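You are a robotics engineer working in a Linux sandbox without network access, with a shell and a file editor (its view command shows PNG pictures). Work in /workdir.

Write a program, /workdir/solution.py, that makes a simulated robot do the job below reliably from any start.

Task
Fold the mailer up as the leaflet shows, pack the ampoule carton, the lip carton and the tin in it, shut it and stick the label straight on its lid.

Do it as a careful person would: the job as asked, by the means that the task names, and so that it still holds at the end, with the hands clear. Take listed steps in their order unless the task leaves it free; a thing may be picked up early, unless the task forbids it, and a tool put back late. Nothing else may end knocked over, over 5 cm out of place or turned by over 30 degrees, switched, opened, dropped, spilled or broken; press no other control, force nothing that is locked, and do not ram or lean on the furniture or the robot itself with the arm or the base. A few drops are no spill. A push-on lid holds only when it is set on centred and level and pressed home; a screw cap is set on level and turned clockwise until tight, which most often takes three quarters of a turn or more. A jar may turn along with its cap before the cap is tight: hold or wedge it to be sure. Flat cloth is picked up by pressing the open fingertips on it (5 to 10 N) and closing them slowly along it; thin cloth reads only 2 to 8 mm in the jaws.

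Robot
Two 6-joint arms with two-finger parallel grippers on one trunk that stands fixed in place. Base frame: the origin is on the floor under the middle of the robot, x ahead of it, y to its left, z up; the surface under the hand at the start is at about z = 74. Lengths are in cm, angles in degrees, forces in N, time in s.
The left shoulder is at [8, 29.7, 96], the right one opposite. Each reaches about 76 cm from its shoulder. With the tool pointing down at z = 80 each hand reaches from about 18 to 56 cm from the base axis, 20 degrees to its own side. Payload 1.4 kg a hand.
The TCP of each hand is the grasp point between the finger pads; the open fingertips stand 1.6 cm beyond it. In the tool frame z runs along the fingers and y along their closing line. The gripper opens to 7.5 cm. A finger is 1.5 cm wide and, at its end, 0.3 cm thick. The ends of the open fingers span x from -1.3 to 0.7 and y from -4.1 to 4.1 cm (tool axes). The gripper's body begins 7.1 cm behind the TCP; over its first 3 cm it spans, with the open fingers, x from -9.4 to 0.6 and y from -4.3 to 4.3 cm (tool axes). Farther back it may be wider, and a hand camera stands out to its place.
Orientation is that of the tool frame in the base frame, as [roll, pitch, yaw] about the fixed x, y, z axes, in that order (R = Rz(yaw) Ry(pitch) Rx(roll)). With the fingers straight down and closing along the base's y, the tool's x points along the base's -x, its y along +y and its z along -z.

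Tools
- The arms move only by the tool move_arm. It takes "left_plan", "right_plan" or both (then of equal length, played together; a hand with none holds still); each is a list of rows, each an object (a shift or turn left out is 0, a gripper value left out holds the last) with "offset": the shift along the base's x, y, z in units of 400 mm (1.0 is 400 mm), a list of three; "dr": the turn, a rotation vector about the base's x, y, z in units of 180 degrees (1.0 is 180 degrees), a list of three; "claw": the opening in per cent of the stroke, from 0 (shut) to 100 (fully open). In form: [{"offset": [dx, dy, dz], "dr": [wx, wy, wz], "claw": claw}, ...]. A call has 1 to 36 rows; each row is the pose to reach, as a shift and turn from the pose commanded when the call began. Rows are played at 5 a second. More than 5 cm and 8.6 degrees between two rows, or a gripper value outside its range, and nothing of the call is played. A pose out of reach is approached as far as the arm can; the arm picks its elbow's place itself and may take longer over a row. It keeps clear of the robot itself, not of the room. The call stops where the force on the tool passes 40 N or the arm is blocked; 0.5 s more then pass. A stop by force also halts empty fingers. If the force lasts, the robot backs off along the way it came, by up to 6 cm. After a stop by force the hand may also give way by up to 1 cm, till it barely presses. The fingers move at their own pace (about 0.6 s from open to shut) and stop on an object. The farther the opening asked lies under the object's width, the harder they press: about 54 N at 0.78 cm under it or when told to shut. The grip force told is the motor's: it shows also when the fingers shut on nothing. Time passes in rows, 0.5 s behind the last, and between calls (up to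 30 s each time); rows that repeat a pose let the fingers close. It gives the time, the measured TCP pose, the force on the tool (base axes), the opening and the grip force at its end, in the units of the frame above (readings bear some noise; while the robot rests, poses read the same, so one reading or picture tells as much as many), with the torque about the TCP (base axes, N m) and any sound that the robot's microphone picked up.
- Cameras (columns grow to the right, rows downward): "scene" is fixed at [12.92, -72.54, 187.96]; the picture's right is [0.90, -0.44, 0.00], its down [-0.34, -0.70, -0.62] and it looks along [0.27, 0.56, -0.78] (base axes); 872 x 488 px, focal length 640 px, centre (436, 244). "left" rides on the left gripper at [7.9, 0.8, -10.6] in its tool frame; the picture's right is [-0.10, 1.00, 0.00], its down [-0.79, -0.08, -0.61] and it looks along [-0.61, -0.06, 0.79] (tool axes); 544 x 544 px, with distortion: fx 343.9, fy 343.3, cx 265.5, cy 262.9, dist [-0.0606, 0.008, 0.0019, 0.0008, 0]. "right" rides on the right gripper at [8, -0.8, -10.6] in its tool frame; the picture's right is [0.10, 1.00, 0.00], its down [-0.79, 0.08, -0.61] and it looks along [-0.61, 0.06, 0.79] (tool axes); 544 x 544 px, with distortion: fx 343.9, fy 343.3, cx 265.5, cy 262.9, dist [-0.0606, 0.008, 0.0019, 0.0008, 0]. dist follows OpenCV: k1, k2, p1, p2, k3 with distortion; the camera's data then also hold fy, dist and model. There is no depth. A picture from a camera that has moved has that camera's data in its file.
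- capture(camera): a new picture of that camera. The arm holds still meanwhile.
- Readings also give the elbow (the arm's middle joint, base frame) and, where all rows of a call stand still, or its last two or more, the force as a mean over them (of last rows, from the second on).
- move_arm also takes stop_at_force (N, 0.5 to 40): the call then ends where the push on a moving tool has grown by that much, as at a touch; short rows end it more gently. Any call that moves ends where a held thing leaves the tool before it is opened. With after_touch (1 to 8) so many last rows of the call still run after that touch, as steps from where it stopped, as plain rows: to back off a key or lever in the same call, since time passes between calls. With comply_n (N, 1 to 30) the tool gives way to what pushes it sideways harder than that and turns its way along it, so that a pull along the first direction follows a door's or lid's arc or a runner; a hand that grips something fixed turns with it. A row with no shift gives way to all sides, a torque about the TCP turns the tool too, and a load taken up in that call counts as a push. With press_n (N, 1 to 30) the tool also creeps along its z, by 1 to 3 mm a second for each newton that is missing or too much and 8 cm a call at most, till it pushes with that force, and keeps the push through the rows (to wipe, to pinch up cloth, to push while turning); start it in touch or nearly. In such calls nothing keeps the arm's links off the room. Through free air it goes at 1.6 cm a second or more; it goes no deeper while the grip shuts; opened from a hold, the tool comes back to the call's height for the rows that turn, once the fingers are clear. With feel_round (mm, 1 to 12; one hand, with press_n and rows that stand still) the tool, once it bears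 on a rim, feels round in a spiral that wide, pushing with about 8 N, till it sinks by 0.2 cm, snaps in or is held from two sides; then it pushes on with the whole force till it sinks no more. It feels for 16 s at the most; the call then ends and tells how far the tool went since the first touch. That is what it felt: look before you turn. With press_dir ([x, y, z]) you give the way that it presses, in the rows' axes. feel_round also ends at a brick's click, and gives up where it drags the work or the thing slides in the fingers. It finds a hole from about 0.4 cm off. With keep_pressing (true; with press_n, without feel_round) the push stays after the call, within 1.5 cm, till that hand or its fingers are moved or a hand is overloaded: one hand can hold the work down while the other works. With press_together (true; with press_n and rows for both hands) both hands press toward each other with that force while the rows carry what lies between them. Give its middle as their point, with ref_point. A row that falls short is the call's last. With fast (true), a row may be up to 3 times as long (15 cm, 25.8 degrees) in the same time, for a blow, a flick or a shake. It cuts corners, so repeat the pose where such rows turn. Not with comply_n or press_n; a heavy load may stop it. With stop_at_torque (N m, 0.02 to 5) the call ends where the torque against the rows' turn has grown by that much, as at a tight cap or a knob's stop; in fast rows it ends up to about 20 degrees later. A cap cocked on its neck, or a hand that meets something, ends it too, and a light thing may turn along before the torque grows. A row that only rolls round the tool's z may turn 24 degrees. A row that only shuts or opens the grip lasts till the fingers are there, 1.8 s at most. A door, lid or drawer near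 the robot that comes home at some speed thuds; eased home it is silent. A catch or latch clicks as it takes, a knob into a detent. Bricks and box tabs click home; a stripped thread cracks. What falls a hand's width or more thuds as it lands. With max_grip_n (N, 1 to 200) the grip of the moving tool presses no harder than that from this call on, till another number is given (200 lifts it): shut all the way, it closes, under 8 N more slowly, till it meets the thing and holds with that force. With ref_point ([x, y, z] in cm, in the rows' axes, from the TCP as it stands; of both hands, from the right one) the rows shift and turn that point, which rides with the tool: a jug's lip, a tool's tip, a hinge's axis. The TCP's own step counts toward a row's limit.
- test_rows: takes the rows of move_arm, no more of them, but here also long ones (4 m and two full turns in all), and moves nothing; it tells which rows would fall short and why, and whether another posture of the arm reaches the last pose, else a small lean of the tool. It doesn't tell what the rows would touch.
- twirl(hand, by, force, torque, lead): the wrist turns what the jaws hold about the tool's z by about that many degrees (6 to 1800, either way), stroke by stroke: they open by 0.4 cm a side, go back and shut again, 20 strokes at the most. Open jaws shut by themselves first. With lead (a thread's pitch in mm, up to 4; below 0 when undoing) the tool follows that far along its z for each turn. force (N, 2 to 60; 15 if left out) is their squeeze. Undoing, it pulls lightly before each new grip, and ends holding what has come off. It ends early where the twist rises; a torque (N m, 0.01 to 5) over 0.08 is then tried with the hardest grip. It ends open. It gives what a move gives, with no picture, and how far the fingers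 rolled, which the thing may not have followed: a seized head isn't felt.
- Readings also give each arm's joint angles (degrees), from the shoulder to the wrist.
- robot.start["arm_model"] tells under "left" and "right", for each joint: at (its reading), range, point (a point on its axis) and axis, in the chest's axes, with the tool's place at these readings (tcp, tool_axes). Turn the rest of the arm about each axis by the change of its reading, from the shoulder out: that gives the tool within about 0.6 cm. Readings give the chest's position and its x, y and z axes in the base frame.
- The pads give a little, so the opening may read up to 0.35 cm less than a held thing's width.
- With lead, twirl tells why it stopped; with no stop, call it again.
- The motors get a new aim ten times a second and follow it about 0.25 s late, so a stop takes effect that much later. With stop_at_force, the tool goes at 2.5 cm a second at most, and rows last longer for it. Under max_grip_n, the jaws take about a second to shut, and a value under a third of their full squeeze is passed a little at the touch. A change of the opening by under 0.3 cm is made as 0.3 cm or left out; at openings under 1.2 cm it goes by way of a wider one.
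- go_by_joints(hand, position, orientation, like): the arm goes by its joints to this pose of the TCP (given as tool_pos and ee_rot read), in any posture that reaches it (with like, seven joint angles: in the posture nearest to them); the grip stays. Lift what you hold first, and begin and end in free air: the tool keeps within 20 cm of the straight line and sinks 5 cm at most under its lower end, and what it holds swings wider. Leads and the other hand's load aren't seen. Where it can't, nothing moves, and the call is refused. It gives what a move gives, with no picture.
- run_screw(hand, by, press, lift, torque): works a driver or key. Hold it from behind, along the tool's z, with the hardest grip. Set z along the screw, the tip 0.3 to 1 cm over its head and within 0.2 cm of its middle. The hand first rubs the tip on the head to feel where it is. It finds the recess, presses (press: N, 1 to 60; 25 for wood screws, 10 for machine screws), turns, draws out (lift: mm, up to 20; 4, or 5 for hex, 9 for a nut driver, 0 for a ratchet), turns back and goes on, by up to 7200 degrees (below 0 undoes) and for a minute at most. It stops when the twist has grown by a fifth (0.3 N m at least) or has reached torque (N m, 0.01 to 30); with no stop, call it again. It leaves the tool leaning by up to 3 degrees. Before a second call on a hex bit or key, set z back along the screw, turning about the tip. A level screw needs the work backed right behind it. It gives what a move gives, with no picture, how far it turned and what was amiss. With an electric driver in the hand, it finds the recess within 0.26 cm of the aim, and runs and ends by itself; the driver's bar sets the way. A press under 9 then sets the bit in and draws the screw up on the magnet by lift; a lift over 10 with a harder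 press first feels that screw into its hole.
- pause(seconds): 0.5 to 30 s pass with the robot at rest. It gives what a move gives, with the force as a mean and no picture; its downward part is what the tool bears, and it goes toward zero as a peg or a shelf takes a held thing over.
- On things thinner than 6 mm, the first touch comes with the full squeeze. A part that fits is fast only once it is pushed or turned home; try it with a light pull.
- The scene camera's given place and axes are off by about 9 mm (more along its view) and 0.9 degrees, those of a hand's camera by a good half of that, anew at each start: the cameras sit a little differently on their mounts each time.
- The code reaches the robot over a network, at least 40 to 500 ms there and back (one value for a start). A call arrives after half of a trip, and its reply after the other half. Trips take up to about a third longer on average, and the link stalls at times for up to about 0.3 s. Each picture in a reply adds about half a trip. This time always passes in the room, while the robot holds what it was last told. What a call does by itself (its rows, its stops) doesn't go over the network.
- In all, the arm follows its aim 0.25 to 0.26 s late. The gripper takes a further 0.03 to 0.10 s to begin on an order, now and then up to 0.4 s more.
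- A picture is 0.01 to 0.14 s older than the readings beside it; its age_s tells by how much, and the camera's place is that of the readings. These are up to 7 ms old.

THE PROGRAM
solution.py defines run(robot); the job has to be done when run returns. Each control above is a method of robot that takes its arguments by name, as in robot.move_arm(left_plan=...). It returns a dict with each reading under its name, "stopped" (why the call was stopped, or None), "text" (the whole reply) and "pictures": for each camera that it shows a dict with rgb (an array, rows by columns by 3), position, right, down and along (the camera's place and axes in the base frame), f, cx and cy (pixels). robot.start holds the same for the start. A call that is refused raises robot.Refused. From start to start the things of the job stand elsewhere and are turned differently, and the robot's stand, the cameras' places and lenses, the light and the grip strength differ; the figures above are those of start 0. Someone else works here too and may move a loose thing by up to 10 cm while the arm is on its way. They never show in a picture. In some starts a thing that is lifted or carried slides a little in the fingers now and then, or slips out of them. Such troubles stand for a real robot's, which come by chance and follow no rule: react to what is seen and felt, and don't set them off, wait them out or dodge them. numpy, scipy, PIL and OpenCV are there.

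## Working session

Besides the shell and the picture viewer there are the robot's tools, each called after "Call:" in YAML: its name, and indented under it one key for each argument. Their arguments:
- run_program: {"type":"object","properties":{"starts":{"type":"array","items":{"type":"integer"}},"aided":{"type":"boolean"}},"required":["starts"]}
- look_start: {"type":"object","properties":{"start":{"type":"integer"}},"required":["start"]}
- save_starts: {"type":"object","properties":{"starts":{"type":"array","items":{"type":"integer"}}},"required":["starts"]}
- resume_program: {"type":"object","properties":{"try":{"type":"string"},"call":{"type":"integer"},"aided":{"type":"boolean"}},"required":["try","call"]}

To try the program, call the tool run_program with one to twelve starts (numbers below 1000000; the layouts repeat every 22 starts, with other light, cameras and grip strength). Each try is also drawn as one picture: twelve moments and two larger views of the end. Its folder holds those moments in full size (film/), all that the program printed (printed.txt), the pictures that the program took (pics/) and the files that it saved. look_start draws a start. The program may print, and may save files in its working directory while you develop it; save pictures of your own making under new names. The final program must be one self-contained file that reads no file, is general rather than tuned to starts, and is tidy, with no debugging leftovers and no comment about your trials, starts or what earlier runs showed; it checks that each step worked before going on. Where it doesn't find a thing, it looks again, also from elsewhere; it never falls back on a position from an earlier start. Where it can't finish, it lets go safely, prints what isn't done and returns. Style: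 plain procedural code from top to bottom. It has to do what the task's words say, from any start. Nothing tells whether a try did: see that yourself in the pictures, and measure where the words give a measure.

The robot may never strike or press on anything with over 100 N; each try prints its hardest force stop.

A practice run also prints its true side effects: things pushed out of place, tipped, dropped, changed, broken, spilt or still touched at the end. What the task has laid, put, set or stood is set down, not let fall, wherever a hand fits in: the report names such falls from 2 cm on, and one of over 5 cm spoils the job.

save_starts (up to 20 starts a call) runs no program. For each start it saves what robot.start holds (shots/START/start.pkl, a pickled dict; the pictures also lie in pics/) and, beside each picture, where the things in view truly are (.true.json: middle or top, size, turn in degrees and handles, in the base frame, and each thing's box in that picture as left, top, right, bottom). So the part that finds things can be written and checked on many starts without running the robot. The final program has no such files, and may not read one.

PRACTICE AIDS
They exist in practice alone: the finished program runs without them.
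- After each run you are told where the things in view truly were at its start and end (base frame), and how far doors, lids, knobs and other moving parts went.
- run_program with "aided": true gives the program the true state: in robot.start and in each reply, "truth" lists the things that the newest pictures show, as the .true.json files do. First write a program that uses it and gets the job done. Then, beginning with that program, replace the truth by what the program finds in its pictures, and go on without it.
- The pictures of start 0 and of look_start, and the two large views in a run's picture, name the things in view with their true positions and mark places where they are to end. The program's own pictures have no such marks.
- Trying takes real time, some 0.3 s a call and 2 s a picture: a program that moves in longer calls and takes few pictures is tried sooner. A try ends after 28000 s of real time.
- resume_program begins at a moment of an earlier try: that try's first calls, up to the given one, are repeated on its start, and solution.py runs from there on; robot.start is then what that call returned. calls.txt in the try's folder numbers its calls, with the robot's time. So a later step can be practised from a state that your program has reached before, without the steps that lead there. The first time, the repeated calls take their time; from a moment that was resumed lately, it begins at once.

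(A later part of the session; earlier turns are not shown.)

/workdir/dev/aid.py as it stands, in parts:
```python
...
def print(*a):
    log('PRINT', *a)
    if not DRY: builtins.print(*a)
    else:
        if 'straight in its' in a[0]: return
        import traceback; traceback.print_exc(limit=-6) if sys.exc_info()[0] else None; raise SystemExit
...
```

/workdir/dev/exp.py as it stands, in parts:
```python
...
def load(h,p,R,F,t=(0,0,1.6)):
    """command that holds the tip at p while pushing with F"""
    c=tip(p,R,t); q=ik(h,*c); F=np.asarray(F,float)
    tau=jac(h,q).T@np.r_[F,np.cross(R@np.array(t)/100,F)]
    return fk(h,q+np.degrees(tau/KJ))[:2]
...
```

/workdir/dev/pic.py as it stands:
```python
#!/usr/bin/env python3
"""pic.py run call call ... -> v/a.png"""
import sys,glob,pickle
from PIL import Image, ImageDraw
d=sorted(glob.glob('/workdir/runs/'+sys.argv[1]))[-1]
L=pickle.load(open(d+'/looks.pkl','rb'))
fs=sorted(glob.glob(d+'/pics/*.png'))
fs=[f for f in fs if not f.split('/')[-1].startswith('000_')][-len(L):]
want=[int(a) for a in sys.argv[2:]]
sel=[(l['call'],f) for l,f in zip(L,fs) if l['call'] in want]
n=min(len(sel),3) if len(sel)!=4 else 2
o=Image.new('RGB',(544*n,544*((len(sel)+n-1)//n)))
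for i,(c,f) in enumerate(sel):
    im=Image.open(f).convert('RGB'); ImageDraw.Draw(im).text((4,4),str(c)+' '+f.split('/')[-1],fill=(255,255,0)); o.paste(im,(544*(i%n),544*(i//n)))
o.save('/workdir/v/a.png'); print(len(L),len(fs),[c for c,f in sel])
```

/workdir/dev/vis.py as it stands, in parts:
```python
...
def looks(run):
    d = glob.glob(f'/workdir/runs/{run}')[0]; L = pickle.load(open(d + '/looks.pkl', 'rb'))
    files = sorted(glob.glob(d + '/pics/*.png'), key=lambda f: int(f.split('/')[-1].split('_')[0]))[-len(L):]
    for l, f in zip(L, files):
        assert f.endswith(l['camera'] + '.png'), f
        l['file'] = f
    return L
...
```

```bash
cd /workdir && dev/lg 076 | cut -c1-170; dev/lg 077 | grep -E " r tip|cap r|fit r" | head -48 | cut -c1-150
```

```text
runs/076_start11
== 375_fold_lid_flaps t=681.8
#378 cap l 35.8,3.9,-87 t0
   fit l ok sh 0.70 st 0.05 n557 cam 0.1 0.3 M 35.6 3.4 -86 (d -0.2 -0.5 1.2)
#379 hold_lid l tip 7.6 6.2 12.3 err 0.0 0.1 0.8 F 2 1 2 g4.42 | 35.8,3.9,-87 t0
#380 pinch l tip 7.6 6.2 12.3 err 0.0 0.1 0.7 F 2 2 3 g0.21 | 35.7,3.8,-86 t0 llW:2 l:-2
#381 hold_lid l tip 7.6 6.0 12.3 err 0.0 0.1 0.8 F 1 4 -2 g0.21 | 35.7,3.8,-86 t0 llW:2
#383 cap r 35.7,3.8,-86 t0 llW:2
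   fit r ok sh 0.68 st 0.00 n310 cam 0.0 0.1 M 35.7 4.4 -86 (d 0.0 0.6 0.3)
#384 pinch_fold r tip 1.1 10.4 22.1 err 0.1 0.1 -0.2 F 1 -0 2 g2.78 | 35.7,3.8,-86 t0 llW:2
#385 lead_round r tip 1.1 7.2 23.2 err 0.1 0.7 0.2 F -1 7 1 g1.61 | 35.7,3.8,-86 t0 llW:2 tf:3
#386 lead_round r tip 1.1 6.7 23.1 err 0.1 0.6 0.2 F -1 7 1 g1.61 | 35.7,3.8,-86 t0 llW:2 tf:6
#387 lead_round r tip 1.2 6.5 23.1 err 0.2 0.8 0.3 F 0 9 2 g2.28 | 35.8,3.8,-86 t0 llW:2 tf:9
#388 lead_round r tip 1.2 6.0 23.0 err 0.2 0.4 0.2 F 2 -1 -2 g2.55 | 35.9,3.8,-87 t0 llW:3 l:2 tf:12
#389 lead_round r tip 1.2 6.0 22.9 err 0.2 0.8 0.5 F 0 9 3 g3.22 | 35.9,3.8,-87 t0 llW:3 l:2 tf:14
#390 lead_round r tip 1.2 5.8 22.9 err 0.2 0.7 0.6 F 0 11 3 g3.56 | 36.0,3.8,-88 t0 llW:3 l:3 tf:17
#391 lead_round r tip 1.3 5.3 22.6 err 0.3 0.4 0.5 F 1 8 4 g3.82 | 36.0,3.9,-88 t0 llW:3 l:4 tf:23
#392 lead_round r tip 1.2 4.5 21.7 err 0.2 -0.2 0.1 F -0 9 4 g4.37 | 36.1,3.9,-88 t0 llW:3 l:4 tf:42
#393 lead_round r tip 1.3 3.5 20.0 err 0.3 -0.7 -0.5 F -0 6 4 g5.36 | 36.0,3.8,-88 t0 llW:3 l:3 tf:69
#394 lead_round r tip 1.4 2.8 18.4 err 0.4 -1.1 -0.5 F -0 3 4 g5.98 | 35.9,3.7,-87 t0 llW:2 l:2 tf:88
#395 lead_round r tip 1.6 3.1 15.9 err 0.6 -0.8 -1.3 F -0 -2 4 g6.0 | 35.9,3.6,-87 t0 llW:2 tf:111
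   TEXT stopped in row 3 (right hand): the held thing left the tool; the commanded pose is now the measured one [] [-0.1, 1.4, 0.7] [0.0, -1.0, 0.8]
#397 lead_round r tip 1.5 3.8 14.4 err 0.5 -0.4 -0.8 F 0 -2 4 g5.34 | 36.1,3.7,-85 t0 tf:125
#398 pinch_fold r tip 1.6 3.0 15.9 err 0.6 -0.8 -1.6 F -1 4 -4 g6.21 | 36.1,3.2,-86 t2 tf:105
#399 fold_lid_flaps r tip 4.5 3.3 20.9 err -1.7 -1.3 -4.7 F -15 -4 -17 g5.96 | 36.0,-1.9,-82 t10 llW:-6 l:-5 tf:109
#400 cap r 36.0,-1.9,-82 t10 llW:-6 l:-5 tf:109
   fit r BAD sh 0.31 st 0.85 n283 cam 0.0 0.1 M 35.0 6.2 -87 (d -1.0 8.1 -4.6) tf:-0/109
FAILED the mailer is not as expected
#301 cap r 39.9,2.8,-88 t0 llW:2
   fit r ok sh 0.84 st 0.01 n186 cam 0.0 0.0 M 39.8 3.3 -88 (d -0.1 0.5 0.0)
#302 pinch_fold r tip 0.9 10.0 22.0 err -0.1 -0.4 -0.2 F 1 -0 2 g2.79 | 39.9,2.8,-88 t0 llW:2
#303 lead_round r tip 1.0 7.0 23.1 err 0.0 0.5 0.1 F -1 9 2 g1.6 | 39.9,2.8,-88 t0 llW:2 tf:4
#304 lead_round r tip 1.0 6.5 23.1 err 0.0 0.5 0.1 F 0 3 -0 g1.89 | 40.0,2.8,-89 t0 llW:2 tf:8
#305 lead_round r tip 1.0 6.1 23.0 err -0.0 0.5 0.3 F 1 6 1 g2.56 | 40.1,2.8,-89 t0 llW:2 l:2 tf:11
#306 lead_round r tip 1.0 6.0 23.0 err 0.0 0.7 0.5 F -0 9 3 g3.23 | 40.2,2.8,-90 t0 llW:3 l:3 tf:13
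#307 lead_round r tip 1.0 5.8 22.9 err 0.0 0.7 0.6 F -1 9 3 g3.59 | 40.2,2.9,-90 t0 llW:3 l:4 tf:15
#308 lead_round r tip 1.0 5.1 22.5 err 0.0 0.1 0.4 F -0 8 5 g3.84 | 40.3,2.9,-91 t0 llW:3 l:4 tf:25
#309 lead_round r tip 1.0 4.2 21.4 err -0.0 -0.3 -0.1 F -2 7 4 g4.7 | 40.3,2.9,-91 t0 llW:4 l:4 tf:48
#310 lead_round r tip 1.1 3.6 19.9 err 0.1 -0.6 -0.3 F -1 5 4 g5.5 | 40.2,2.8,-90 t0 llW:3 l:3 tf:71
#311 lead_round r tip 1.5 2.8 18.0 err 0.5 -1.1 -0.6 F 0 -1 3 g6.07 | 40.1,2.7,-89 t0 llW:3 l:2 tf:92
#312 lead_round r tip 1.8 3.1 15.1 err 0.8 -0.8 -1.7 F 0 0 3 g5.88 | 40.1,2.6,-88 t0 llW:2 tf:112
#313 lead_round r tip 1.5 3.5 15.0 err 0.5 -0.7 -0.2 F 3 -3 6 g5.67 | 40.0,2.7,-87 t0 tf:117
#314 pinch_fold r tip 1.1 3.5 17.5 err 0.1 -0.4 0.0 F 0 -2 -2 g6.09 | 40.1,2.8,-87 t0 tf:63
#315 fold_lid_flaps r tip 6.2 4.4 25.4 err 0.1 -0.2 -0.3 F -1 -2 -2 g4.58 | 40.2,2.8,-87 t0 tf:51
#316 cap r 40.2,2.8,-87 t0 tf:51
   fit r ok sh 0.70 st 0.01 n330 cam 0.1 0.1 M 40.4 2.9 -87 (d 0.2 0.1 -0.1) tf:49/51
#318 cap r 40.2,2.8,-87 t0 tf:51
   fit r ok sh 0.83 st 0.02 n225 cam 0.0 0.0 M 40.2 3.2 -88 (d -0.0 0.4 -0.6)
#319 pinch_fold r tip 1.0 8.3 22.8 err -0.0 -0.3 -0.2 F -0 1 3 g2.75 | 40.2,2.8,-87 t0 tf:51
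#320 lead_round r tip 1.0 5.1 22.4 err 0.0 -0.3 -0.1 F -0 6 1 g3.07 | 40.2,2.8,-87 t0 tf:51
#321 lead_round r tip 0.9 4.5 21.5 err -0.1 -0.3 -0.3 F -1 5 1 g4.37 | 40.2,2.8,-87 t0 tf:53
#322 lead_round r tip 0.9 4.1 20.5 err -0.1 -0.1 0.1 F -1 7 1 g5.46 | 40.2,2.8,-87 t0 tf:69
#323 lead_round r tip 0.9 4.1 19.7 err -0.1 0.1 0.2 F -1 6 3 g5.86 | 40.2,2.8,-87 t0 tf:79
#324 lead_round r tip 0.8 3.9 18.8 err -0.2 0.0 0.4 F 1 2 3 g6.15 | 40.2,2.8,-87 t0 tf:89
#325 lead_round r tip 0.8 3.7 17.7 err -0.2 -0.2 0.3 F 1 -0 3 g6.15 | 40.2,2.8,-87 t0 tf:101
#326 lead_round r tip 0.9 3.7 16.5 err -0.1 -0.3 0.3 F 2 -0 5 g5.86 | 40.2,2.8,-87 t0 tf:113
#327 lead_round r tip 0.9 4.0 15.6 err -0.1 -0.2 0.3 F -1 -1 4 g5.46 | 40.2,2.8,-87 t0 tf:124
#328 lead_round r tip 1.0 4.3 14.9 err 0.0 -0.1 0.2 F -1 -2 4 g5.06 | 40.2,2.8,-87 t0 tf:133
#329 pinch_fold r tip 0.8 3.3 17.9 err -0.2 -0.6 0.4 F 0 -0 -1 g6.07 | 40.2,2.8,-88 t0 tf:99
#330 fold_lid_flaps r tip 6.7 4.4 24.6 err 0.1 -0.2 -0.2 F -1 1 -2 g4.58 | 40.2,2.8,-88 t0 tf:73
#331 cap r 40.2,2.8,-88 t0 tf:73
   fit r ok sh 0.79 st 0.03 n278 cam 0.0 0.0 M 40.3 3.0 -88 (d 0.1 0.2 0.3) tf:72/73
#333 cap r 40.2,2.8,-88 t0 tf:73
   fit r ok sh 0.75 st 0.01 n475 cam 0.1 0.1 M 40.2 2.9 -88 (d -0.0 0.1 0.2)
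#334 pinch_fold r tip 12.5 9.4 11.9 err 0.1 -0.3 -0.3 F 1 1 1 g2.83 | 40.2,2.8,-88 t0 tf:73
#335 lead_round r tip 13.2 6.8 12.0 err 0.0 0.1 -0.2 F 1 6 -1 g1.55 | 40.2,2.8,-88 t0 rlW:7 tf:73
#336 lead_round r tip 13.0 5.9 11.9 err -0.1 -0.0 -0.2 F 1 7 0 g1.85 | 40.2,2.8,-88 t0 rlW:13 tf:73
#337 lead_round r tip 12.9 5.6 11.9 err 0.2 0.1 -0.2 F 3 7 -1 g2.73 | 40.1,2.9,-89 t0 rlW:16 tf:73
#338 lead_round r tip 12.8 5.4 12.0 err 0.5 0.2 -0.2 F 5 5 -0 g3.4 | 40.0,2.9,-89 t0 rlW:23 tf:73
#339 lead_round r tip 12.1 4.7 11.9 err 0.2 -0.3 -0.3 F 5 6 -1 g3.8 | 40.0,2.9,-90 t0 llW:2 rlW:39
#340 lead_round r tip 10.9 4.2 11.9 err -0.2 -0.4 -0.2 F 4 10 -3 g4.39 | 40.0,2.8,-90 t0 llW:2 rlW:63
#341 lead_round r tip 10.4 4.6 11.9 err 0.3 0.1 -0.2 F 3 4 -1 g4.68 | 39.9,2.8,-89 t0 llW:2 rlW:70
#342 lead_round r tip 9.7 4.5 12.0 err 0.1 -0.0 -0.1 F 3 5 -1 g4.68 | 39.9,2.8,-89 t0 llW:2 rlW:84
#343 lead_round r tip 8.7 4.2 12.0 err -0.1 -0.3 -0.2 F 2 4 -2 g4.68 | 39.9,2.8,-89 t0 llW:2 rlW:102
#344 lead_round r tip 8.0 4.2 12.1 err -0.1 -0.4 -0.1 F 3 1 -1 g4.41 | 39.9,2.8,-89 t0 rlW:115
#345 lead_round r tip 7.3 4.7 12.1 err -0.1 -0.1 -0.1 F 3 -6 0 g4.12 | 39.8,2.7,-88 t0 rlW:132
```

View /workdir/runs/076_start11/film.png

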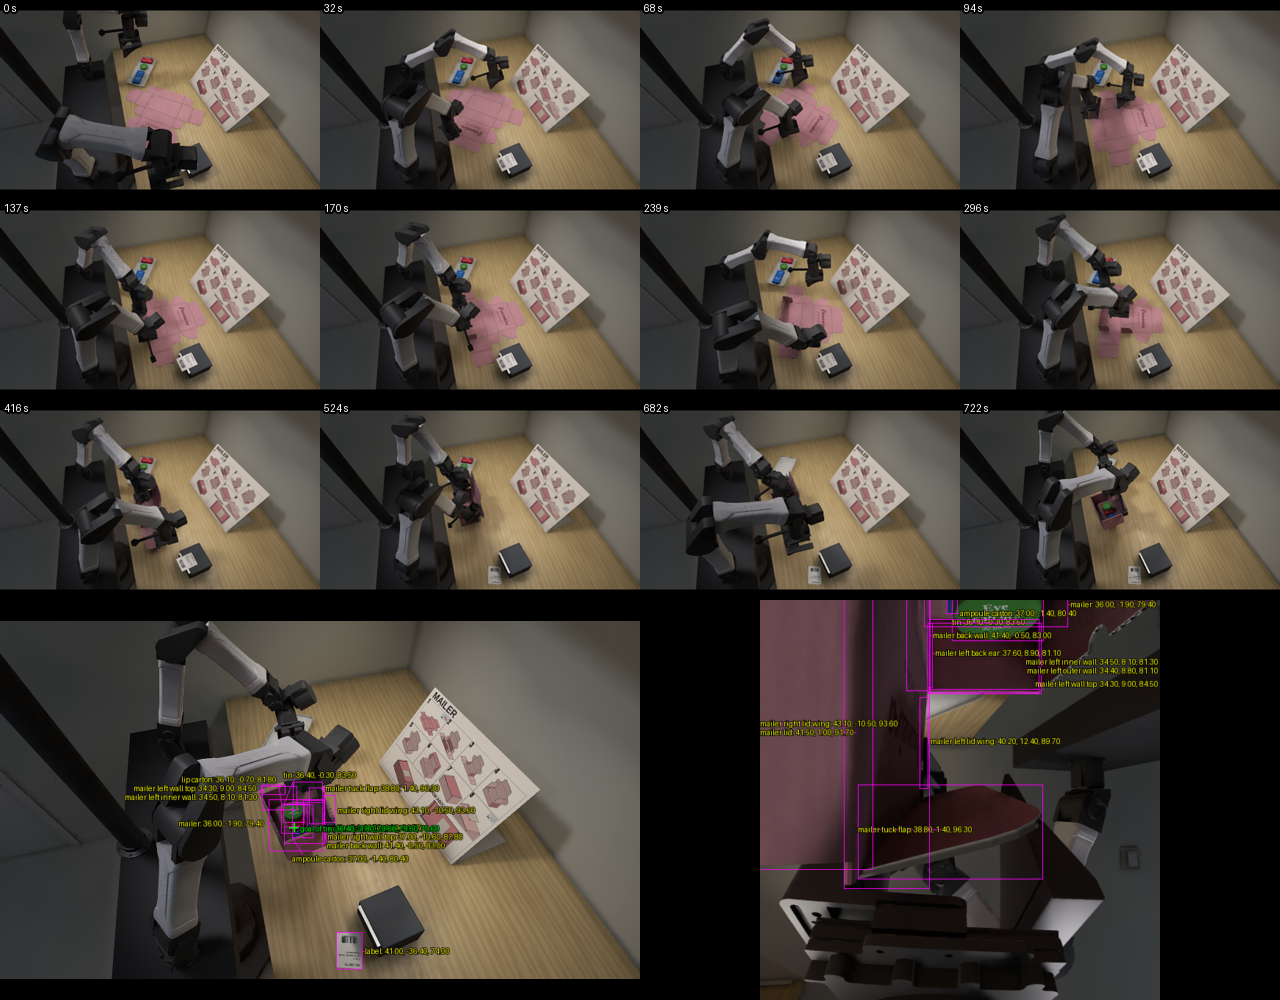

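```bash
cd /workdir && cat src/35_look.py src/70_run.py; ls runs/073_start10 | head -40 | tr '\n' ' '
```

```text
# ---------------------------------------------------------------- following the mailer

# What is estimated together: the errors of both arms and the mailer's pose. S.doubt is its covariance.
PARTS = {'left': slice(0, 12), 'right': slice(12, 24), 'mailer': slice(24, 27)}
ARM_SPREAD = np.array([0.8, 0.8, 1.2, 3.5, 2, 3.5, 1.1, 0.8, 0.5, 0.6, 0.7, 0.4])
POSTURE_SPREAD = np.array([0.1, 0.1, 0.1, 0.22, 0.22, 0.22, 0, 0, 0])
STILL, NUDGED, MOVED = (0.12, 0.12, 0.3), (1, 1, 4), (8, 8, 25)


def picture(hand):
    return view_of(hand, S.robot.capture(camera=hand)['pictures'][hand])


def bearing(hand, read):
    """How the error of fingertips that read like this, and the mailer's pose, depend on what is estimated."""
    q, tips = joints_of(hand, [read]), as_true(hand, read)
    p, R = tip_poses(hand, q + 0.01 * np.eye(6), S.error[hand])
    slopes = np.zeros((9, 27))
    slopes[:6, PARTS[hand]] = np.c_[np.c_[p - tips.p, turn_between(tips.R, R)].T / 0.01, np.eye(6)]
    slopes[6:, PARTS['mailer']] = np.eye(3)
    return slopes


def first_doubt():
    """The joints may be off by degrees, but the resting fingertips only by millimetres."""
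    doubt = np.diag(np.r_[ARM_SPREAD, ARM_SPREAD, MOVED] ** 2)
    slopes = np.vstack([bearing(hand, reading(hand))[:3] for hand in HANDS])
    return doubt - doubt @ slopes.T @ np.linalg.solve(slopes @ doubt @ slopes.T + 0.35 ** 2 * np.eye(6), slopes @ doubt)


def best_fit(view, poses, guesses, spread):
    """Fits the mailer from each of these poses, and then from each guess at a fold."""
    place_camera(view)
    fit = SimpleNamespace(view=view, slopes=bearing(view.hand, view.read[view.hand]), all_doubt=S.doubt + np.diag(np.r_[np.zeros(24), spread] ** 2))
    fit.prior = fit.slopes @ fit.all_doubt @ fit.slopes.T + np.diag(POSTURE_SPREAD ** 2)
    doubt = np.diag(np.r_[np.zeros(9), [14 if name in guesses else 3 for name in NAMES[1:]]] ** 2)
    doubt[:9, :9] = fit.prior

    def tried(pose, folds, **options):
        result = fitted(view, np.r_[np.zeros(6), pose, [folds[name] for name in NAMES[1:]]], doubt, **options)
        return result.merit, pose, folds, result
    folds = {**S.folds, **{name: angles[0] for name, angles in guesses.items()}}
    if len(poses) > 3:
        rough = sorted((tried(pose, folds, scales=(45, 32, 22, 14, 9)) for pose in poses), key=lambda t: -t[0])
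        poses = [result.state[6:9] for *_, result in rough[:3]]
    best = max((tried(pose, folds) for pose in poses), key=lambda t: t[0])
    for name, angles in guesses.items():
        rival = max([best] + [tried(best[1], {**best[2], name: angle}) for angle in angles[1:]], key=lambda t: t[0])
        best = rival if rival[0] > best[0] + 0.012 else best
    vars(fit).update(vars(best[3]), pose=best[1], guessed=list(guesses))
    return fit


def learn(fit):
    """Takes a fit over into the estimates, if it explains its picture."""
    if fit.stray > 0.2 or fit.share < (0.3 if fit.stray > 0.05 else 0.15):
        return False
    gain = fit.all_doubt @ fit.slopes.T @ np.linalg.inv(fit.prior)
    change = gain @ (fit.state[:9] - np.r_[np.zeros(6), fit.pose])
    S.doubt = fit.all_doubt - gain @ (fit.prior - fit.doubt[:9, :9]) @ gain.T
    S.mailer = np.r_[fit.state[6:8], wrap(fit.state[8] + 90) - 90]
    for hand in HANDS:
        aim = as_read(hand, S.aim[hand])
        S.error[hand] = S.error[hand] + change[PARTS[hand]]
        S.aim[hand] = as_true(hand, aim)
    for name, angle, variance in zip(NAMES[1:], fit.state[9:], np.diag(fit.doubt)[9:]):
        if name in fit.guessed or variance < 2:
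            S.folds[name] = angle
    place_camera(fit.view)
    return True


def look(hand, guesses=None, spread=NUDGED):
    """Takes a picture and brings the mailer's pose and folds up to date.

    Guesses are angles that folds may have; the first holds unless the picture speaks for another.
    """
    view = picture(hand)
    if not learn(best_fit(view, [S.mailer], guesses or {}, spread)):
        raise Failed('the mailer is not as expected')
    return view


# ---------------------------------------------------------------- finding the other things

# Length, width and height, in the order of packing.
GOODS = {'ampoule carton': (11.5, 5.2, 1.6), 'lip carton': (8.5, 4.6, 1.6), 'tin': (5.6, 5.6, 1.7)}
TRAY_FLOOR = 0.4
LABEL_HALF = np.array([3.0, 4.0])


def block(long, wide, low, high):
    return np.array([*product((-long / 2, long / 2), (-wide / 2, wide / 2), (low, high))])


LABEL_CORNERS = block(*2 * LABEL_HALF, -0.005, 0.005)


def patches(mask, least=150, thinnest=1):
    """The outlines of the patches in a mask, largest first."""
    mask = cv2.morphologyEx(cv2.morphologyEx(mask.astype(np.uint8), cv2.MORPH_OPEN, disc(1)), cv2.MORPH_CLOSE, disc(4))
    cv2.drawContours(mask, cv2.findContours(mask, cv2.RETR_EXTERNAL, cv2.CHAIN_APPROX_NONE)[0], -1, 1, cv2.FILLED)
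    contours = cv2.findContours(cv2.morphologyEx(mask, cv2.MORPH_OPEN, disc(thinnest)), cv2.RETR_EXTERNAL, cv2.CHAIN_APPROX_NONE)[0]
    return [c[:, 0].astype(float) for c in sorted(contours, key=cv2.contourArea, reverse=True) if cv2.contourArea(c) > least]


def outside_of(corners, pixels):
    """How many pixels each of these lies outside the convex hull of the corners."""
    hull = corners[cv2.convexHull(np.float32(corners), returnPoints=False)[:, 0]]
    normals = (np.roll(hull, -1, 0) - hull)[:, ::-1] * (1, -1)
    normals /= np.maximum(length(normals), 1e-9)[:, None]
    return (pixels @ normals.T - (hull * normals).sum(1)).max(1) + 0.5


def own_outline(view, patch):
    """The points of a patch's outline that may be a convex body's own, and not those of print, glare or what hides it."""
    return patch[(outside_of(patch, patch) > -2) & in_sight(view, patch)]


def misses_of(view, corners, pixels):
    """How many pixels each of these lies off a convex body's outline. The body's sides may be too dark to tell."""
    shown = projected(view, view.eye, corners)[0]
    return np.maximum(outside_of(shown, pixels), 0) + np.minimum(outside_of(shown[1::2], pixels), 0)


def fitted_body(view, corners, patch):
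    """The pose on the table of a convex body with this outline, and the share of a whole outline that bears it out.

    The corners are listed in pairs: one of the underside, and the one above it.
    """
    pixels, place = own_outline(view, patch), on_level(view, patch.mean(0)[None], corners[1, 2])[0]
    if len(pixels) < 30:
        return None, 0
    slack = max(2.2, 0.2 * view.f / length(place - view.eye[0]))

    def misses(pose):
        return misses_of(view, placed(pose, corners), pixels) * 2.2 / slack
    fits = [least_squares(misses, (*place[:2], yaw), x_scale=(1, 1, 10), loss='soft_l1', max_nfev=20) for yaw in (0, 45, 90, 135)]
    pose = least_squares(misses, min(fits, key=lambda fit: fit.cost).x, x_scale=(1, 1, 10), loss='cauchy', max_nfev=20).x
    whole = cv2.arcLength(cv2.convexHull(np.float32(projected(view, view.eye, placed(pose, corners))[0])), True)
    return pose, ((abs(misses(pose)) < 2.2).sum() - (misses(pose) > 5).sum()) / (0.9 * whole)


def find_label(views):
    """The label is a white rectangle at the feeder's height, with the dark feeder round it. It faces the robot."""
    found = [(0.35, None)]
    inside, around = ([(u, v, FEEDER_TOP) for u, v in spots] for spots in (product((-2, 0, 2), (0, 2, 3)), product((-4.3, 4.3), (1, 3, 5.5))))
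    for view in views:
        for patch in patches(view.colours['white'], 600, 6)[:8]:
            pose, share = fitted_body(view, LABEL_CORNERS + FEEDER_TOP * Z, patch)
            if share > 0.35:
                pose[2] = wrap(pose[2] + 90, 180) - 90
                light, dark = (np.median(at_pixels(view.bright, projected(view, view.eye, placed(pose, spots))[0])) for spots in (inside, around))
                if dark < 0.6 * light:
                    found.append((share, pose))
    pose = max(found, key=lambda pair: pair[0])[1]
    if pose is not None:
        S.places.update(label=pose, feeder=np.r_[placed(pose, (0, 4.3, 0))[:2], pose[2]])
    return pose is not None


def body_of(name, level):
    long, wide, high = GOODS[name]
    if long > wide:
        return block(long, wide, level, level + high)
    return np.array([(*np.multiply(cos_sin(angle), wide / 2), z) for angle in range(0, 360, 15) for z in (level, level + high)])


def find_good(views, name, level=TRAY_FLOOR):
    """The pose of one of the goods, told by its colour, or None. Glare may part it in two."""
    found = [(None, 0.4)]
    for view in views:
        parts = patches(view.colours[name])[:2]
        found += [fitted_body(view, body_of(name, level), patch) for patch in parts + [np.vstack(parts) for _ in parts[1:]]]
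    return max(found, key=lambda pair: pair[1])[0]


# ---------------------------------------------------------------- looking over the table

# The table as a grid of square centimetres.
TABLE_CELLS = np.stack(np.meshgrid(np.arange(10, 100), np.arange(-70, 70), [TABLE]), -1)[:, :, 0]
# Where the hands look from: place of the right hand, and its lean, forward tilt, yaw and spin.
LOOKOUTS = [((33, -33, 26), (0, 6, 0, 0)), ((32, -15, 26), (15, 5, 10, 0)), ((36, -15, 22), (15, 0, 0, 90))]
FURTHER_LOOKOUTS = [((36, -46, 26), (0, 12, 0, 0)), ((36, -22, 30), (-15, 22, 0, 0))]


def map_table(views):
    """Finds the table's front edge, the places where something stands on it, and the room round them."""
    cells = TABLE_CELLS.reshape(-1, 3)
    free, taken = np.zeros((2, len(cells)))
    for view in views:
        pixels, depth = projected(view, view.eye, cells)
        seen = in_sight(view, pixels) & (depth > 5)
        axes, _, seen_from = posed(np.r_[np.zeros(6), S.mailer, [S.folds[name] for name in NAMES[1:]]], view.eye[0])
        hidden = np.isfinite(first_hit(axes, seen_from, cells - view.eye[0]))
        wood = at_pixels(view.colours['wood'], pixels)
        free += seen & wood
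        taken += seen & ~wood & ~hidden
    free, taken = (image.reshape(TABLE_CELLS.shape[:2]) for image in (free, taken))
    ahead = TABLE_CELLS[0, :, 0]
    bare = (free > 3 * taken)[25:-25].sum(0) > 0.6 * (free + taken > 0)[25:-25].sum(0) + 5
    S.edge = ahead[bare.argmax()]
    clutter = cv2.morphologyEx(np.uint8((taken > 4 * free) & (ahead > S.edge + 1)), cv2.MORPH_OPEN, np.ones((3, 3), np.uint8))
    S.clutter = TABLE_CELLS[clutter > 0]
    S.room = cv2.distanceTransform(1 - clutter, cv2.DIST_L2, 5) - cv2.distanceTransform(clutter, cv2.DIST_L2, 5) - 0.5 + clutter


def room_at(points):
    return at_pixels(S.room, points[:, :2] - TABLE_CELLS[0, 0, :2])


def search_poses(view):
    """Poses round the middle of the card in a picture, in all turns."""
    height = mailer_points(S.folds)[:, 2].mean() - TABLE
    points = on_level(view, view.grid[view.on_card], height)
    middle = np.average(points, 0, length(points - view.eye[0]) ** 3)
    own = (mailer_points(S.folds).mean(0) - placed(S.mailer, np.zeros(3))) @ about(Z, S.mailer[2])
    return [np.r_[(middle - about(Z, yaw) @ own)[:2], yaw] for yaw in range(0, 360, 15)]


def look_from(lookouts):
    views = []
    for (x, y, z), posture in lookouts:
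        arrive({hand: at(hand, (-y, x, z), tool(*posture), FULL_GAP * (hand not in S.held), pose=(0, 0, -90)) for hand in HANDS})
        views += [picture(hand) for hand in HANDS]
    return views


def find_mailer(views, unsure=()):
    """Searches these views for the mailer, and for the angles of the folds that are unsure. Tells whether it was found."""
    found = False
    for view in sorted(views, key=lambda view: -len(view.edges)):
        place_camera(view)
        if len(view.edges) > 150:
            guesses = {name: (S.folds[name], *range(-30 if 'ear' in name else 0, 121, 30)) for name in unsure}
            fit = best_fit(view, [S.mailer], guesses, STILL if found else MOVED)
            if not found and fit.merit < 0.55:
                fit = max(fit, best_fit(view, search_poses(view), guesses, MOVED), key=lambda fit: fit.merit)
            found |= learn(fit)
    return found


def survey():
    """Looks over the table from several places. This also tells how far the hands and their cameras are off."""
    S.views = []
    for lookouts in (LOOKOUTS, FURTHER_LOOKOUTS):
        S.views += look_from(lookouts)
        for hand in HANDS:
            if not S.mount[hand].any():
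                errors = [error for error in (mount_error(view) for view in S.views if view.hand == hand) if error is not None]
                S.mount[hand] = np.median(errors, 0) if errors else S.mount[hand]
        found = find_mailer(S.views, S.unsure)
        for view in S.views:
            place_camera(view)
        if found and (find_label([view for view in S.views if view.hand == 'right']) or 'label' in S.places):
            return map_table(S.views)
    raise Failed('the label is not to be seen' if found else 'the mailer is not to be seen')


# ---------------------------------------------------------------- the job

def set_up(robot):
    S.robot, S.reply, S.clicks, S.wariness, S.label_laid, S.label_pressed = robot, robot.start, 0, 0.0, False, False
    S.aim, S.lead, S.held, S.places, S.unsure, S.packed = {}, {}, {}, {}, [], []
    S.error, S.mount, S.cast, S.load, S.bears_at = (dict.fromkeys(HANDS, value) for value in (NO_ERROR, np.zeros(3), np.zeros(2), NO_LOAD, 0))
    S.mailer, S.folds, S.clutter = np.zeros(3), dict.fromkeys(NAMES[1:], 0.0), np.zeros((0, 3))
    S.sent, S.doubt = {hand: reading(hand) for hand in HANDS}, first_doubt()
    for hand in HANDS:
        stay(hand)


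def back_off():
    """Both hands stop pushing, let go of the mailer and draw back the way that has the most room."""
    gaps = {}
    for hand in HANDS:
        stay(hand)
        gap, S.bears_at[hand] = reading(hand).gap, 0
        if gap < 1 and not isinstance(S.held.get(hand), Hold):
            forget_load(hand)
        gaps[hand] = 0 if hand in S.held else min(gap + 1.8 * (gap > 0.01), FULL_GAP)
    move({hand: [S.aim[hand]._replace(gap=gaps[hand])] for hand in HANDS}, settle=3, max_grip_n=22 if S.held else 200)
    for hand in sorted(HANDS, key=lambda hand: -S.aim[hand].p[2]):
        here, cloud, other = S.aim[hand], obstacles(), standing(OTHER[hand])

        def crowding(shift):
            arm = swept(hand, [here, shifted(here, shift)])
            return (np.maximum(2 - room_for(arm, cloud, other), 0) ** 2).mean() + 9 * max(-limit_margin(arm.q), 0)
        if here.p[2] < TABLE + 18:
            shifts = [up * Z - back * here.R[:, 2] for up, back in ((9, 0), (5, 5), (2, 9), (0, 10), (5, 0))]
            move({hand: [shifted(here, min(shifts, key=crowding))]}, cm=1.5)


def see_through(take_step, look_first, most_failures):
    """Takes steps until none is left. After one that fails, the hands let go and the table is looked over anew."""
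    failures, upset = 0, False
    for _ in range(18 + most_failures):
        try:
            if upset:
                back_off()
            if upset or look_first:
                survey()
            S.unsure, upset, look_first = [], False, False
            if not take_step():
                return
        except (Failed, S.robot.Refused) as failure:
            failures, upset = failures + 1, True
            if failures > most_failures:
                raise Failed(failure)
            print(f'Trying again, as {failure}.')
    raise Failed('it took too many steps')


STAGES = [('folding the mailer', fold_next, True, 8), ('packing', pack_next, True, 8),
          ('shutting the lid', shut_next, False, 4), ('sticking the label on', label_next, False, 4)]


def run(robot):
    set_up(robot)
    for number, (_, *stage) in enumerate(STAGES):
        try:
            see_through(*stage)
        except Failed as failure:
            print(f'Stopped, as {failure}. Not done: {", ".join(what for what, *_ in STAGES[number:])}.')
            break
    try:
        back_off()
        arrive({hand: parked(hand, S.aim[hand].gap) for hand in HANDS})
    except (Failed, robot.Refused) as failure:
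        print(f'The hands could not be drawn right back, as {failure}.')
calls.txt cp_012_fold_front_wall.pkl cp_072_fold_front_ear_right.pkl cp_108_fold_front_ear_left.pkl cp_133_fold_back_ear_right.pkl cp_166_fold_back_ear_left.pkl cp_183_build_left_wall.pkl cp_233_build_right_wall.pkl cp_305_take_good_ampoule_carton.pkl cp_312_lay_good_left_ampoule_carton.pkl cp_320_take_good_lip_carton.pkl cp_327_lay_good_left_lip_carton.pkl cp_349_take_good_tin.pkl cp_356_lay_good_left_tin.pkl cp_363_fold_lid_flaps.pkl cp_418_shut_lid.pkl cp_442_take_label.pkl cp_459_take_label.pkl cp_476_take_label.pkl cp_493_take_label.pkl film film.png log.txt looks.pkl pics printed.txt solution.py 
```

```bash
cd /workdir && python3 - <<'E'
import pickle
L=pickle.load(open('runs/073_start10/looks.pkl','rb'))
for l in L[:24]:
    t=l['truth']; f=lambda n:(t[n]['centre'][:2],t[n]['yaw'],'*' if n in l['fresh'] else '') if n in t else None
    print(l['call'],l['camera'],l['reply']['time_s'],f('mailer'),f('label feeder'),f('label'),l['reply']['right_tool_pos'])
E
head -60 runs/073_start10/log.txt | cut -c1-170 | grep -v "fit"
```

```text
3 left 2.7 ([41.5, 10.0], 138.0, '*') ([46.1, -27.0], -81.0, '*') ([41.8, -27.6], -81.0, '*') [32.81, -32.94, 101.68]
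4 right 2.7 ([41.5, 10.0], 138.0, '*') ([46.1, -27.0], -81.0, '*') ([41.8, -27.6], -81.0, '*') [32.81, -32.94, 101.68]
7 left 7.8 ([41.5, 10.0], 138.0, '*') ([46.1, -27.0], -81.0, '*') ([41.8, -27.6], -81.0, '*') [31.74, -15.42, 101.59]
8 right 7.8 ([41.5, 10.0], 138.0, '*') ([46.1, -27.0], -81.0, '*') ([41.8, -27.6], -81.0, '*') [31.74, -15.42, 101.59]
11 left 16.9 ([41.5, 10.0], 138.0, '*') ([46.1, -27.0], -81.0, '*') ([41.8, -27.6], -81.0, '*') [36.11, -15.29, 97.32]
12 right 16.9 ([41.5, 10.0], 138.0, '*') ([46.1, -27.0], -81.0, '*') ([41.8, -27.6], -81.0, '*') [36.11, -15.29, 97.32]
15 left 28.6 ([41.5, 10.0], 138.0, '*') ([46.1, -27.0], -81.0, '*') ([41.8, -27.6], -81.0, '*') [32.0, -15.78, 84.1]
16 right 28.6 ([41.5, 10.0], 138.0, '*') ([46.1, -27.0], -81.0, '*') ([41.8, -27.6], -81.0, '*') [32.0, -15.78, 84.1]
21 left 39.3 ([34.2, 9.2], 175.0, '*') ([46.1, -27.0], -81.0, '*') ([41.8, -27.6], -81.0, '*') [47.78, -15.51, 85.28]
22 right 39.3 ([34.2, 9.2], 175.0, '*') ([46.1, -27.0], -81.0, '*') ([41.8, -27.6], -81.0, '*') [47.78, -15.51, 85.28]
25 left 46.6 ([34.2, 9.2], 175.0, '*') ([46.1, -27.0], -81.0, '') ([41.8, -27.6], -81.0, '*') [22.09, -14.82, 84.46]
26 right 46.6 ([34.2, 9.2], 175.0, '*') ([46.1, -27.0], -81.0, '') ([41.8, -27.6], -81.0, '*') [22.09, -14.82, 84.46]
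32 left 60.7 ([36.7, 9.4], -145.0, '*') ([53.9, -27.7], -106.0, '*') ([49.8, -26.5], -106.0, '*') [49.36, -16.13, 85.45]
33 right 60.7 ([36.7, 9.4], -145.0, '*') ([53.9, -27.7], -106.0, '*') ([49.8, -26.5], -106.0, '*') [49.36, -16.13, 85.45]
36 left 67.2 ([36.7, 9.4], -145.0, '*') ([53.9, -27.7], -106.0, '') ([49.8, -26.5], -106.0, '*') [27.85, -6.72, 84.62]
37 right 67.2 ([36.7, 9.4], -145.0, '*') ([53.9, -27.7], -106.0, '') ([49.8, -26.5], -106.0, '*') [27.85, -6.72, 84.62]
42 left 77.4 ([36.5, 4.6], -119.0, '*') ([53.9, -27.7], -106.0, '') ([49.8, -26.5], -106.0, '*') [36.21, -14.12, 85.87]
43 right 77.4 ([36.5, 4.6], -119.0, '*') ([53.9, -27.7], -106.0, '') ([49.8, -26.5], -106.0, '*') [36.21, -14.12, 85.87]
47 left 82.5 ([36.5, 4.6], -119.0, '*') ([53.9, -27.7], -106.0, '') ([49.8, -26.5], -106.0, '*') [35.0, -13.8, 84.62]
48 right 82.5 ([36.5, 4.6], -119.0, '*') ([53.9, -27.7], -106.0, '') ([49.8, -26.5], -106.0, '*') [35.0, -13.8, 84.62]
53 left 92.3 ([37.2, 4.7], -95.0, '*') ([53.9, -27.7], -106.0, '') ([49.8, -26.5], -106.0, '*') [47.04, -11.81, 85.33]
54 right 92.3 ([37.2, 4.7], -95.0, '*') ([53.9, -27.7], -106.0, '') ([49.8, -26.5], -106.0, '*') [47.04, -11.81, 85.33]
57 left 103.6 ([37.2, 4.7], -95.0, '*') ([53.9, -27.7], -106.0, '') ([49.8, -26.5], -106.0, '*') [25.89, 1.01, 84.41]
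60 right 107.4 ([37.2, 4.7], -95.0, '*') ([53.9, -27.7], -106.0, '') ([49.8, -26.5], -106.0, '*') [25.89, 1.04, 84.42]
#3 cap l 41.5,10.0,138 t0 
#4 cap r 41.5,10.0,138 t0 
#7 cap l 41.5,10.0,138 t0 
#8 cap r 41.5,10.0,138 t0 
#11 cap l 41.5,10.0,138 t0 
#12 cap r 41.5,10.0,138 t0 
   label True [ 41.55 -27.8  -82.1 ] [ 41.8 -27.6 -81. ]
== 012_fold_front_wall t=16.9
#15 cap l 41.5,10.0,138 t0 
#16 cap r 41.5,10.0,138 t0 
#17 drag l tip -0.1 -13.1 1.4 err -0.1 0.0 -0.2 F -0 1 1 g0.0 | 41.5,10.0,138 t0 
#17 drag r tip -10.3 24.7 1.4 err 0.2 0.2 -0.2 F 1 -0 3 g0.0 | 41.5,10.0,138 t0 
#18 drag l tip -0.2 -13.1 0.0 err -0.2 -0.0 -0.0 F 0 0 7 g0.0 | 41.5,10.0,138 t0 
#18 drag r tip -10.3 24.7 0.2 err 0.2 0.1 0.2 F -1 -1 10 g0.0 | 41.5,10.0,138 t0 
#19 drag l tip -13.5 -3.8 1.0 err -0.2 -0.1 -0.1 F 4 -3 -4 g0.0 | 34.2,9.2,175 t0 
#19 drag r tip -21.7 14.0 1.4 err -0.1 0.2 0.3 F 1 2 -1 g0.0 | 34.2,9.2,175 t0 
#20 drag l tip 0.0 -13.4 10.1 err 0.0 -0.3 0.0 F 0 1 -2 g0.0 | 34.2,9.2,175 t0 
#20 drag r tip -10.3 24.7 10.1 err 0.1 0.2 0.0 F -1 -1 -2 g0.0 | 34.2,9.2,175 t0 
#21 cap l 34.2,9.2,175 t0 
#22 cap r 34.2,9.2,175 t0 
  choose drag r {'lean': -3, 'forward': 5, 'yaw': 70} cost 4.5 margin 9 q3 67 strain 9 room 0.4 (0.9s) cloud 0.4 ball 45 row 20/21 at [-18.  28.   8.] table 8.5 beam 0.6 
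#25 cap l 34.2,9.2,175 t0 
#26 cap r 34.2,9.2,175 t0 
#27 drag l tip -0.2 -13.3 1.3 err -0.2 -0.2 -0.2 F -0 0 3 g0.0 | 34.2,9.2,175 t0 
#27 drag r tip 10.6 24.6 1.4 err 0.2 0.1 -0.1 F 1 0 1 g0.0 | 34.2,9.2,175 t0 
#28 drag l tip -0.4 -13.3 -0.1 err -0.4 -0.2 -0.1 F -2 -1 7 g0.0 | 34.2,9.2,175 t0 
#28 drag r tip 10.6 24.8 0.2 err 0.2 0.2 0.1 F 1 3 13 g0.0 | 34.2,9.2,175 t0 
   TEXT stopped in row 4 (left hand): the force on the tool passed its limit at 40 N (the readings are from after the stop); the commanded pose is now the measured one []
#30 drag l tip -5.7 -9.0 1.0 err -0.3 -0.7 -0.1 F 0 0 -3 g0.0 | 36.7,9.4,-145 t0 
#30 drag r tip -10.0 23.4 1.1 err 7.1 -0.3 -0.0 F 15 -2 2 g0.0 | 36.7,9.4,-145 t0 
#31 drag l tip 0.3 -13.8 10.1 err 0.3 -0.7 -0.0 F 0 0 -3 g0.0 | 36.7,9.4,-145 t0 
#31 drag r tip 10.1 24.5 10.2 err -0.3 -0.0 0.1 F 2 -1 -2 g0.0 | 36.7,9.4,-145 t0 
#32 cap l 36.7,9.4,-145 t0 
#33 cap r 36.7,9.4,-145 t0 
#36 cap l 36.7,9.4,-145 t0 
#37 cap r 36.7,9.4,-145 t0 
#38 drag l tip 16.6 -7.9 1.3 err -0.2 -0.6 -0.3 F -0 0 2 g0.0 | 36.7,9.4,-145 t0 
#38 drag r tip 16.6 7.1 1.5 err -0.2 -0.3 -0.2 F 1 -1 2 g0.0 | 36.7,9.4,-145 t0 
#39 drag l tip 16.6 -8.0 0.1 err -0.2 -0.7 -0.0 F -1 0 7 g0.0 | 36.7,9.4,-145 t0 
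#39 drag r tip 16.5 7.2 0.2 err -0.3 -0.2 0.1 F 0 1 10 g0.0 | 36.7,9.4,-145 t0 
#40 drag l tip 7.6 -11.8 1.0 err 0.1 -0.7 -0.1 F 3 4 -3 g0.0 | 36.5,4.6,-119 t0 
#40 drag r tip 14.3 18.2 1.1 err 0.0 -0.3 -0.0 F 2 -1 -1 g0.0 | 36.5,4.6,-119 t0 
#41 drag l tip 17.2 -7.9 10.1 err 0.4 -0.6 -0.0 F -0 -0 -3 g0.0 | 36.5,4.6,-119 t0 
#41 drag r tip 16.5 7.3 10.1 err -0.3 -0.0 0.0 F -1 0 -2 g0.0 | 36.5,4.6,-119 t0 
```

```bash
cd /workdir && python3 - <<'E'
import json,glob
for s in (0,10,12,20):
  for c in ('right','scene'):
    for t in json.load(open(f'shots/{s}/pics/000_{c}.true.json'))['things']:
        if t['name'] in('label feeder','label','gift box leaflet','goods tray') : print(s,c,{k:v for k,v in t.items() if k!='box'})
E
dev/pic.py 073_start10 4 8 33; ls runs/073_start10/film
```

```text
0 right {'name': 'label', 'centre': [50.7, -33.2, 81.5], 'size': [6.0, 8.0, 0.0], 'yaw': -111.0, 'tilt': 0, 'foot_top_z': [81.4, 81.6]}
0 right {'name': 'label feeder', 'centre': [54.7, -34.8, 77.7], 'size': [12.0, 11.8, 7.5], 'yaw': -111.0, 'tilt': 0, 'foot_top_z': [74.0, 81.5]}
0 right {'name': 'goods tray', 'centre': [52.0, 38.5, 74.6], 'size': [13.0, 30.0, 1.3], 'yaw': -90.0, 'tilt': 0, 'foot_top_z': [74.0, 75.3]}
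0 scene {'name': 'label', 'centre': [50.7, -33.2, 81.5], 'size': [6.0, 8.0, 0.0], 'yaw': -111.0, 'tilt': 0, 'foot_top_z': [81.4, 81.6]}
0 scene {'name': 'label feeder', 'centre': [54.7, -34.8, 77.7], 'size': [12.0, 11.8, 7.5], 'yaw': -111.0, 'tilt': 0, 'foot_top_z': [74.0, 81.5]}
0 scene {'name': 'goods tray', 'centre': [52.0, 38.5, 74.6], 'size': [13.0, 30.0, 1.3], 'yaw': -90.0, 'tilt': 0, 'foot_top_z': [74.0, 75.3]}
10 right {'name': 'label', 'centre': [41.8, -27.6, 81.5], 'size': [6.0, 8.0, 0.0], 'yaw': -81.0, 'tilt': 0, 'foot_top_z': [81.4, 81.6]}
10 right {'name': 'label feeder', 'centre': [46.1, -27.0, 77.7], 'size': [12.0, 11.8, 7.5], 'yaw': -81.0, 'tilt': 0, 'foot_top_z': [74.0, 81.5]}
10 right {'name': 'goods tray', 'centre': [42.2, 43.2, 74.6], 'size': [13.0, 30.0, 1.3], 'yaw': -87.0, 'tilt': 0, 'foot_top_z': [74.0, 75.3]}
10 scene {'name': 'label', 'centre': [41.8, -27.6, 81.5], 'size': [6.0, 8.0, 0.0], 'yaw': -81.0, 'tilt': 0, 'foot_top_z': [81.4, 81.6]}
10 scene {'name': 'label feeder', 'centre': [46.1, -27.0, 77.7], 'size': [12.0, 11.8, 7.5], 'yaw': -81.0, 'tilt': 0, 'foot_top_z': [74.0, 81.5]}
10 scene {'name': 'goods tray', 'centre': [42.2, 43.2, 74.6], 'size': [13.0, 30.0, 1.3], 'yaw': -87.0, 'tilt': 0, 'foot_top_z': [74.0, 75.3]}
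12 right {'name': 'label', 'centre': [55.8, -28.7, 81.5], 'size': [6.0, 8.0, 0.0], 'yaw': -79.0, 'tilt': 0, 'foot_top_z': [81.4, 81.6]}
12 scene {'name': 'label', 'centre': [55.8, -28.7, 81.5], 'size': [6.0, 8.0, 0.0], 'yaw': -79.0, 'tilt': 0, 'foot_top_z': [81.4, 81.6]}
20 right {'name': 'label', 'centre': [45.9, -29.1, 81.5], 'size': [6.0, 8.0, 0.0], 'yaw': -95.0, 'tilt': 0, 'foot_top_z': [81.4, 81.6]}
20 right {'name': 'goods tray', 'centre': [47.0, 43.5, 74.6], 'size': [13.0, 30.0, 1.3], 'yaw': -90.0, 'tilt': 0, 'foot_top_z': [74.0, 75.3]}
20 scene {'name': 'label', 'centre': [45.9, -29.1, 81.5], 'size': [6.0, 8.0, 0.0], 'yaw': -95.0, 'tilt': 0, 'foot_top_z': [81.4, 81.6]}
20 scene {'name': 'goods tray', 'centre': [47.0, 43.5, 74.6], 'size': [13.0, 30.0, 1.3], 'yaw': -90.0, 'tilt': 0, 'foot_top_z': [74.0, 75.3]}
120 120 [4, 8, 33]
00_0s.png
01_43s.png
02_76s.png
03_118s.png
04_155s.png
05_217s.png
06_275s.png
07_382s.png
08_477s.png
09_673s.png
10_788s.png
11_918s.png
```

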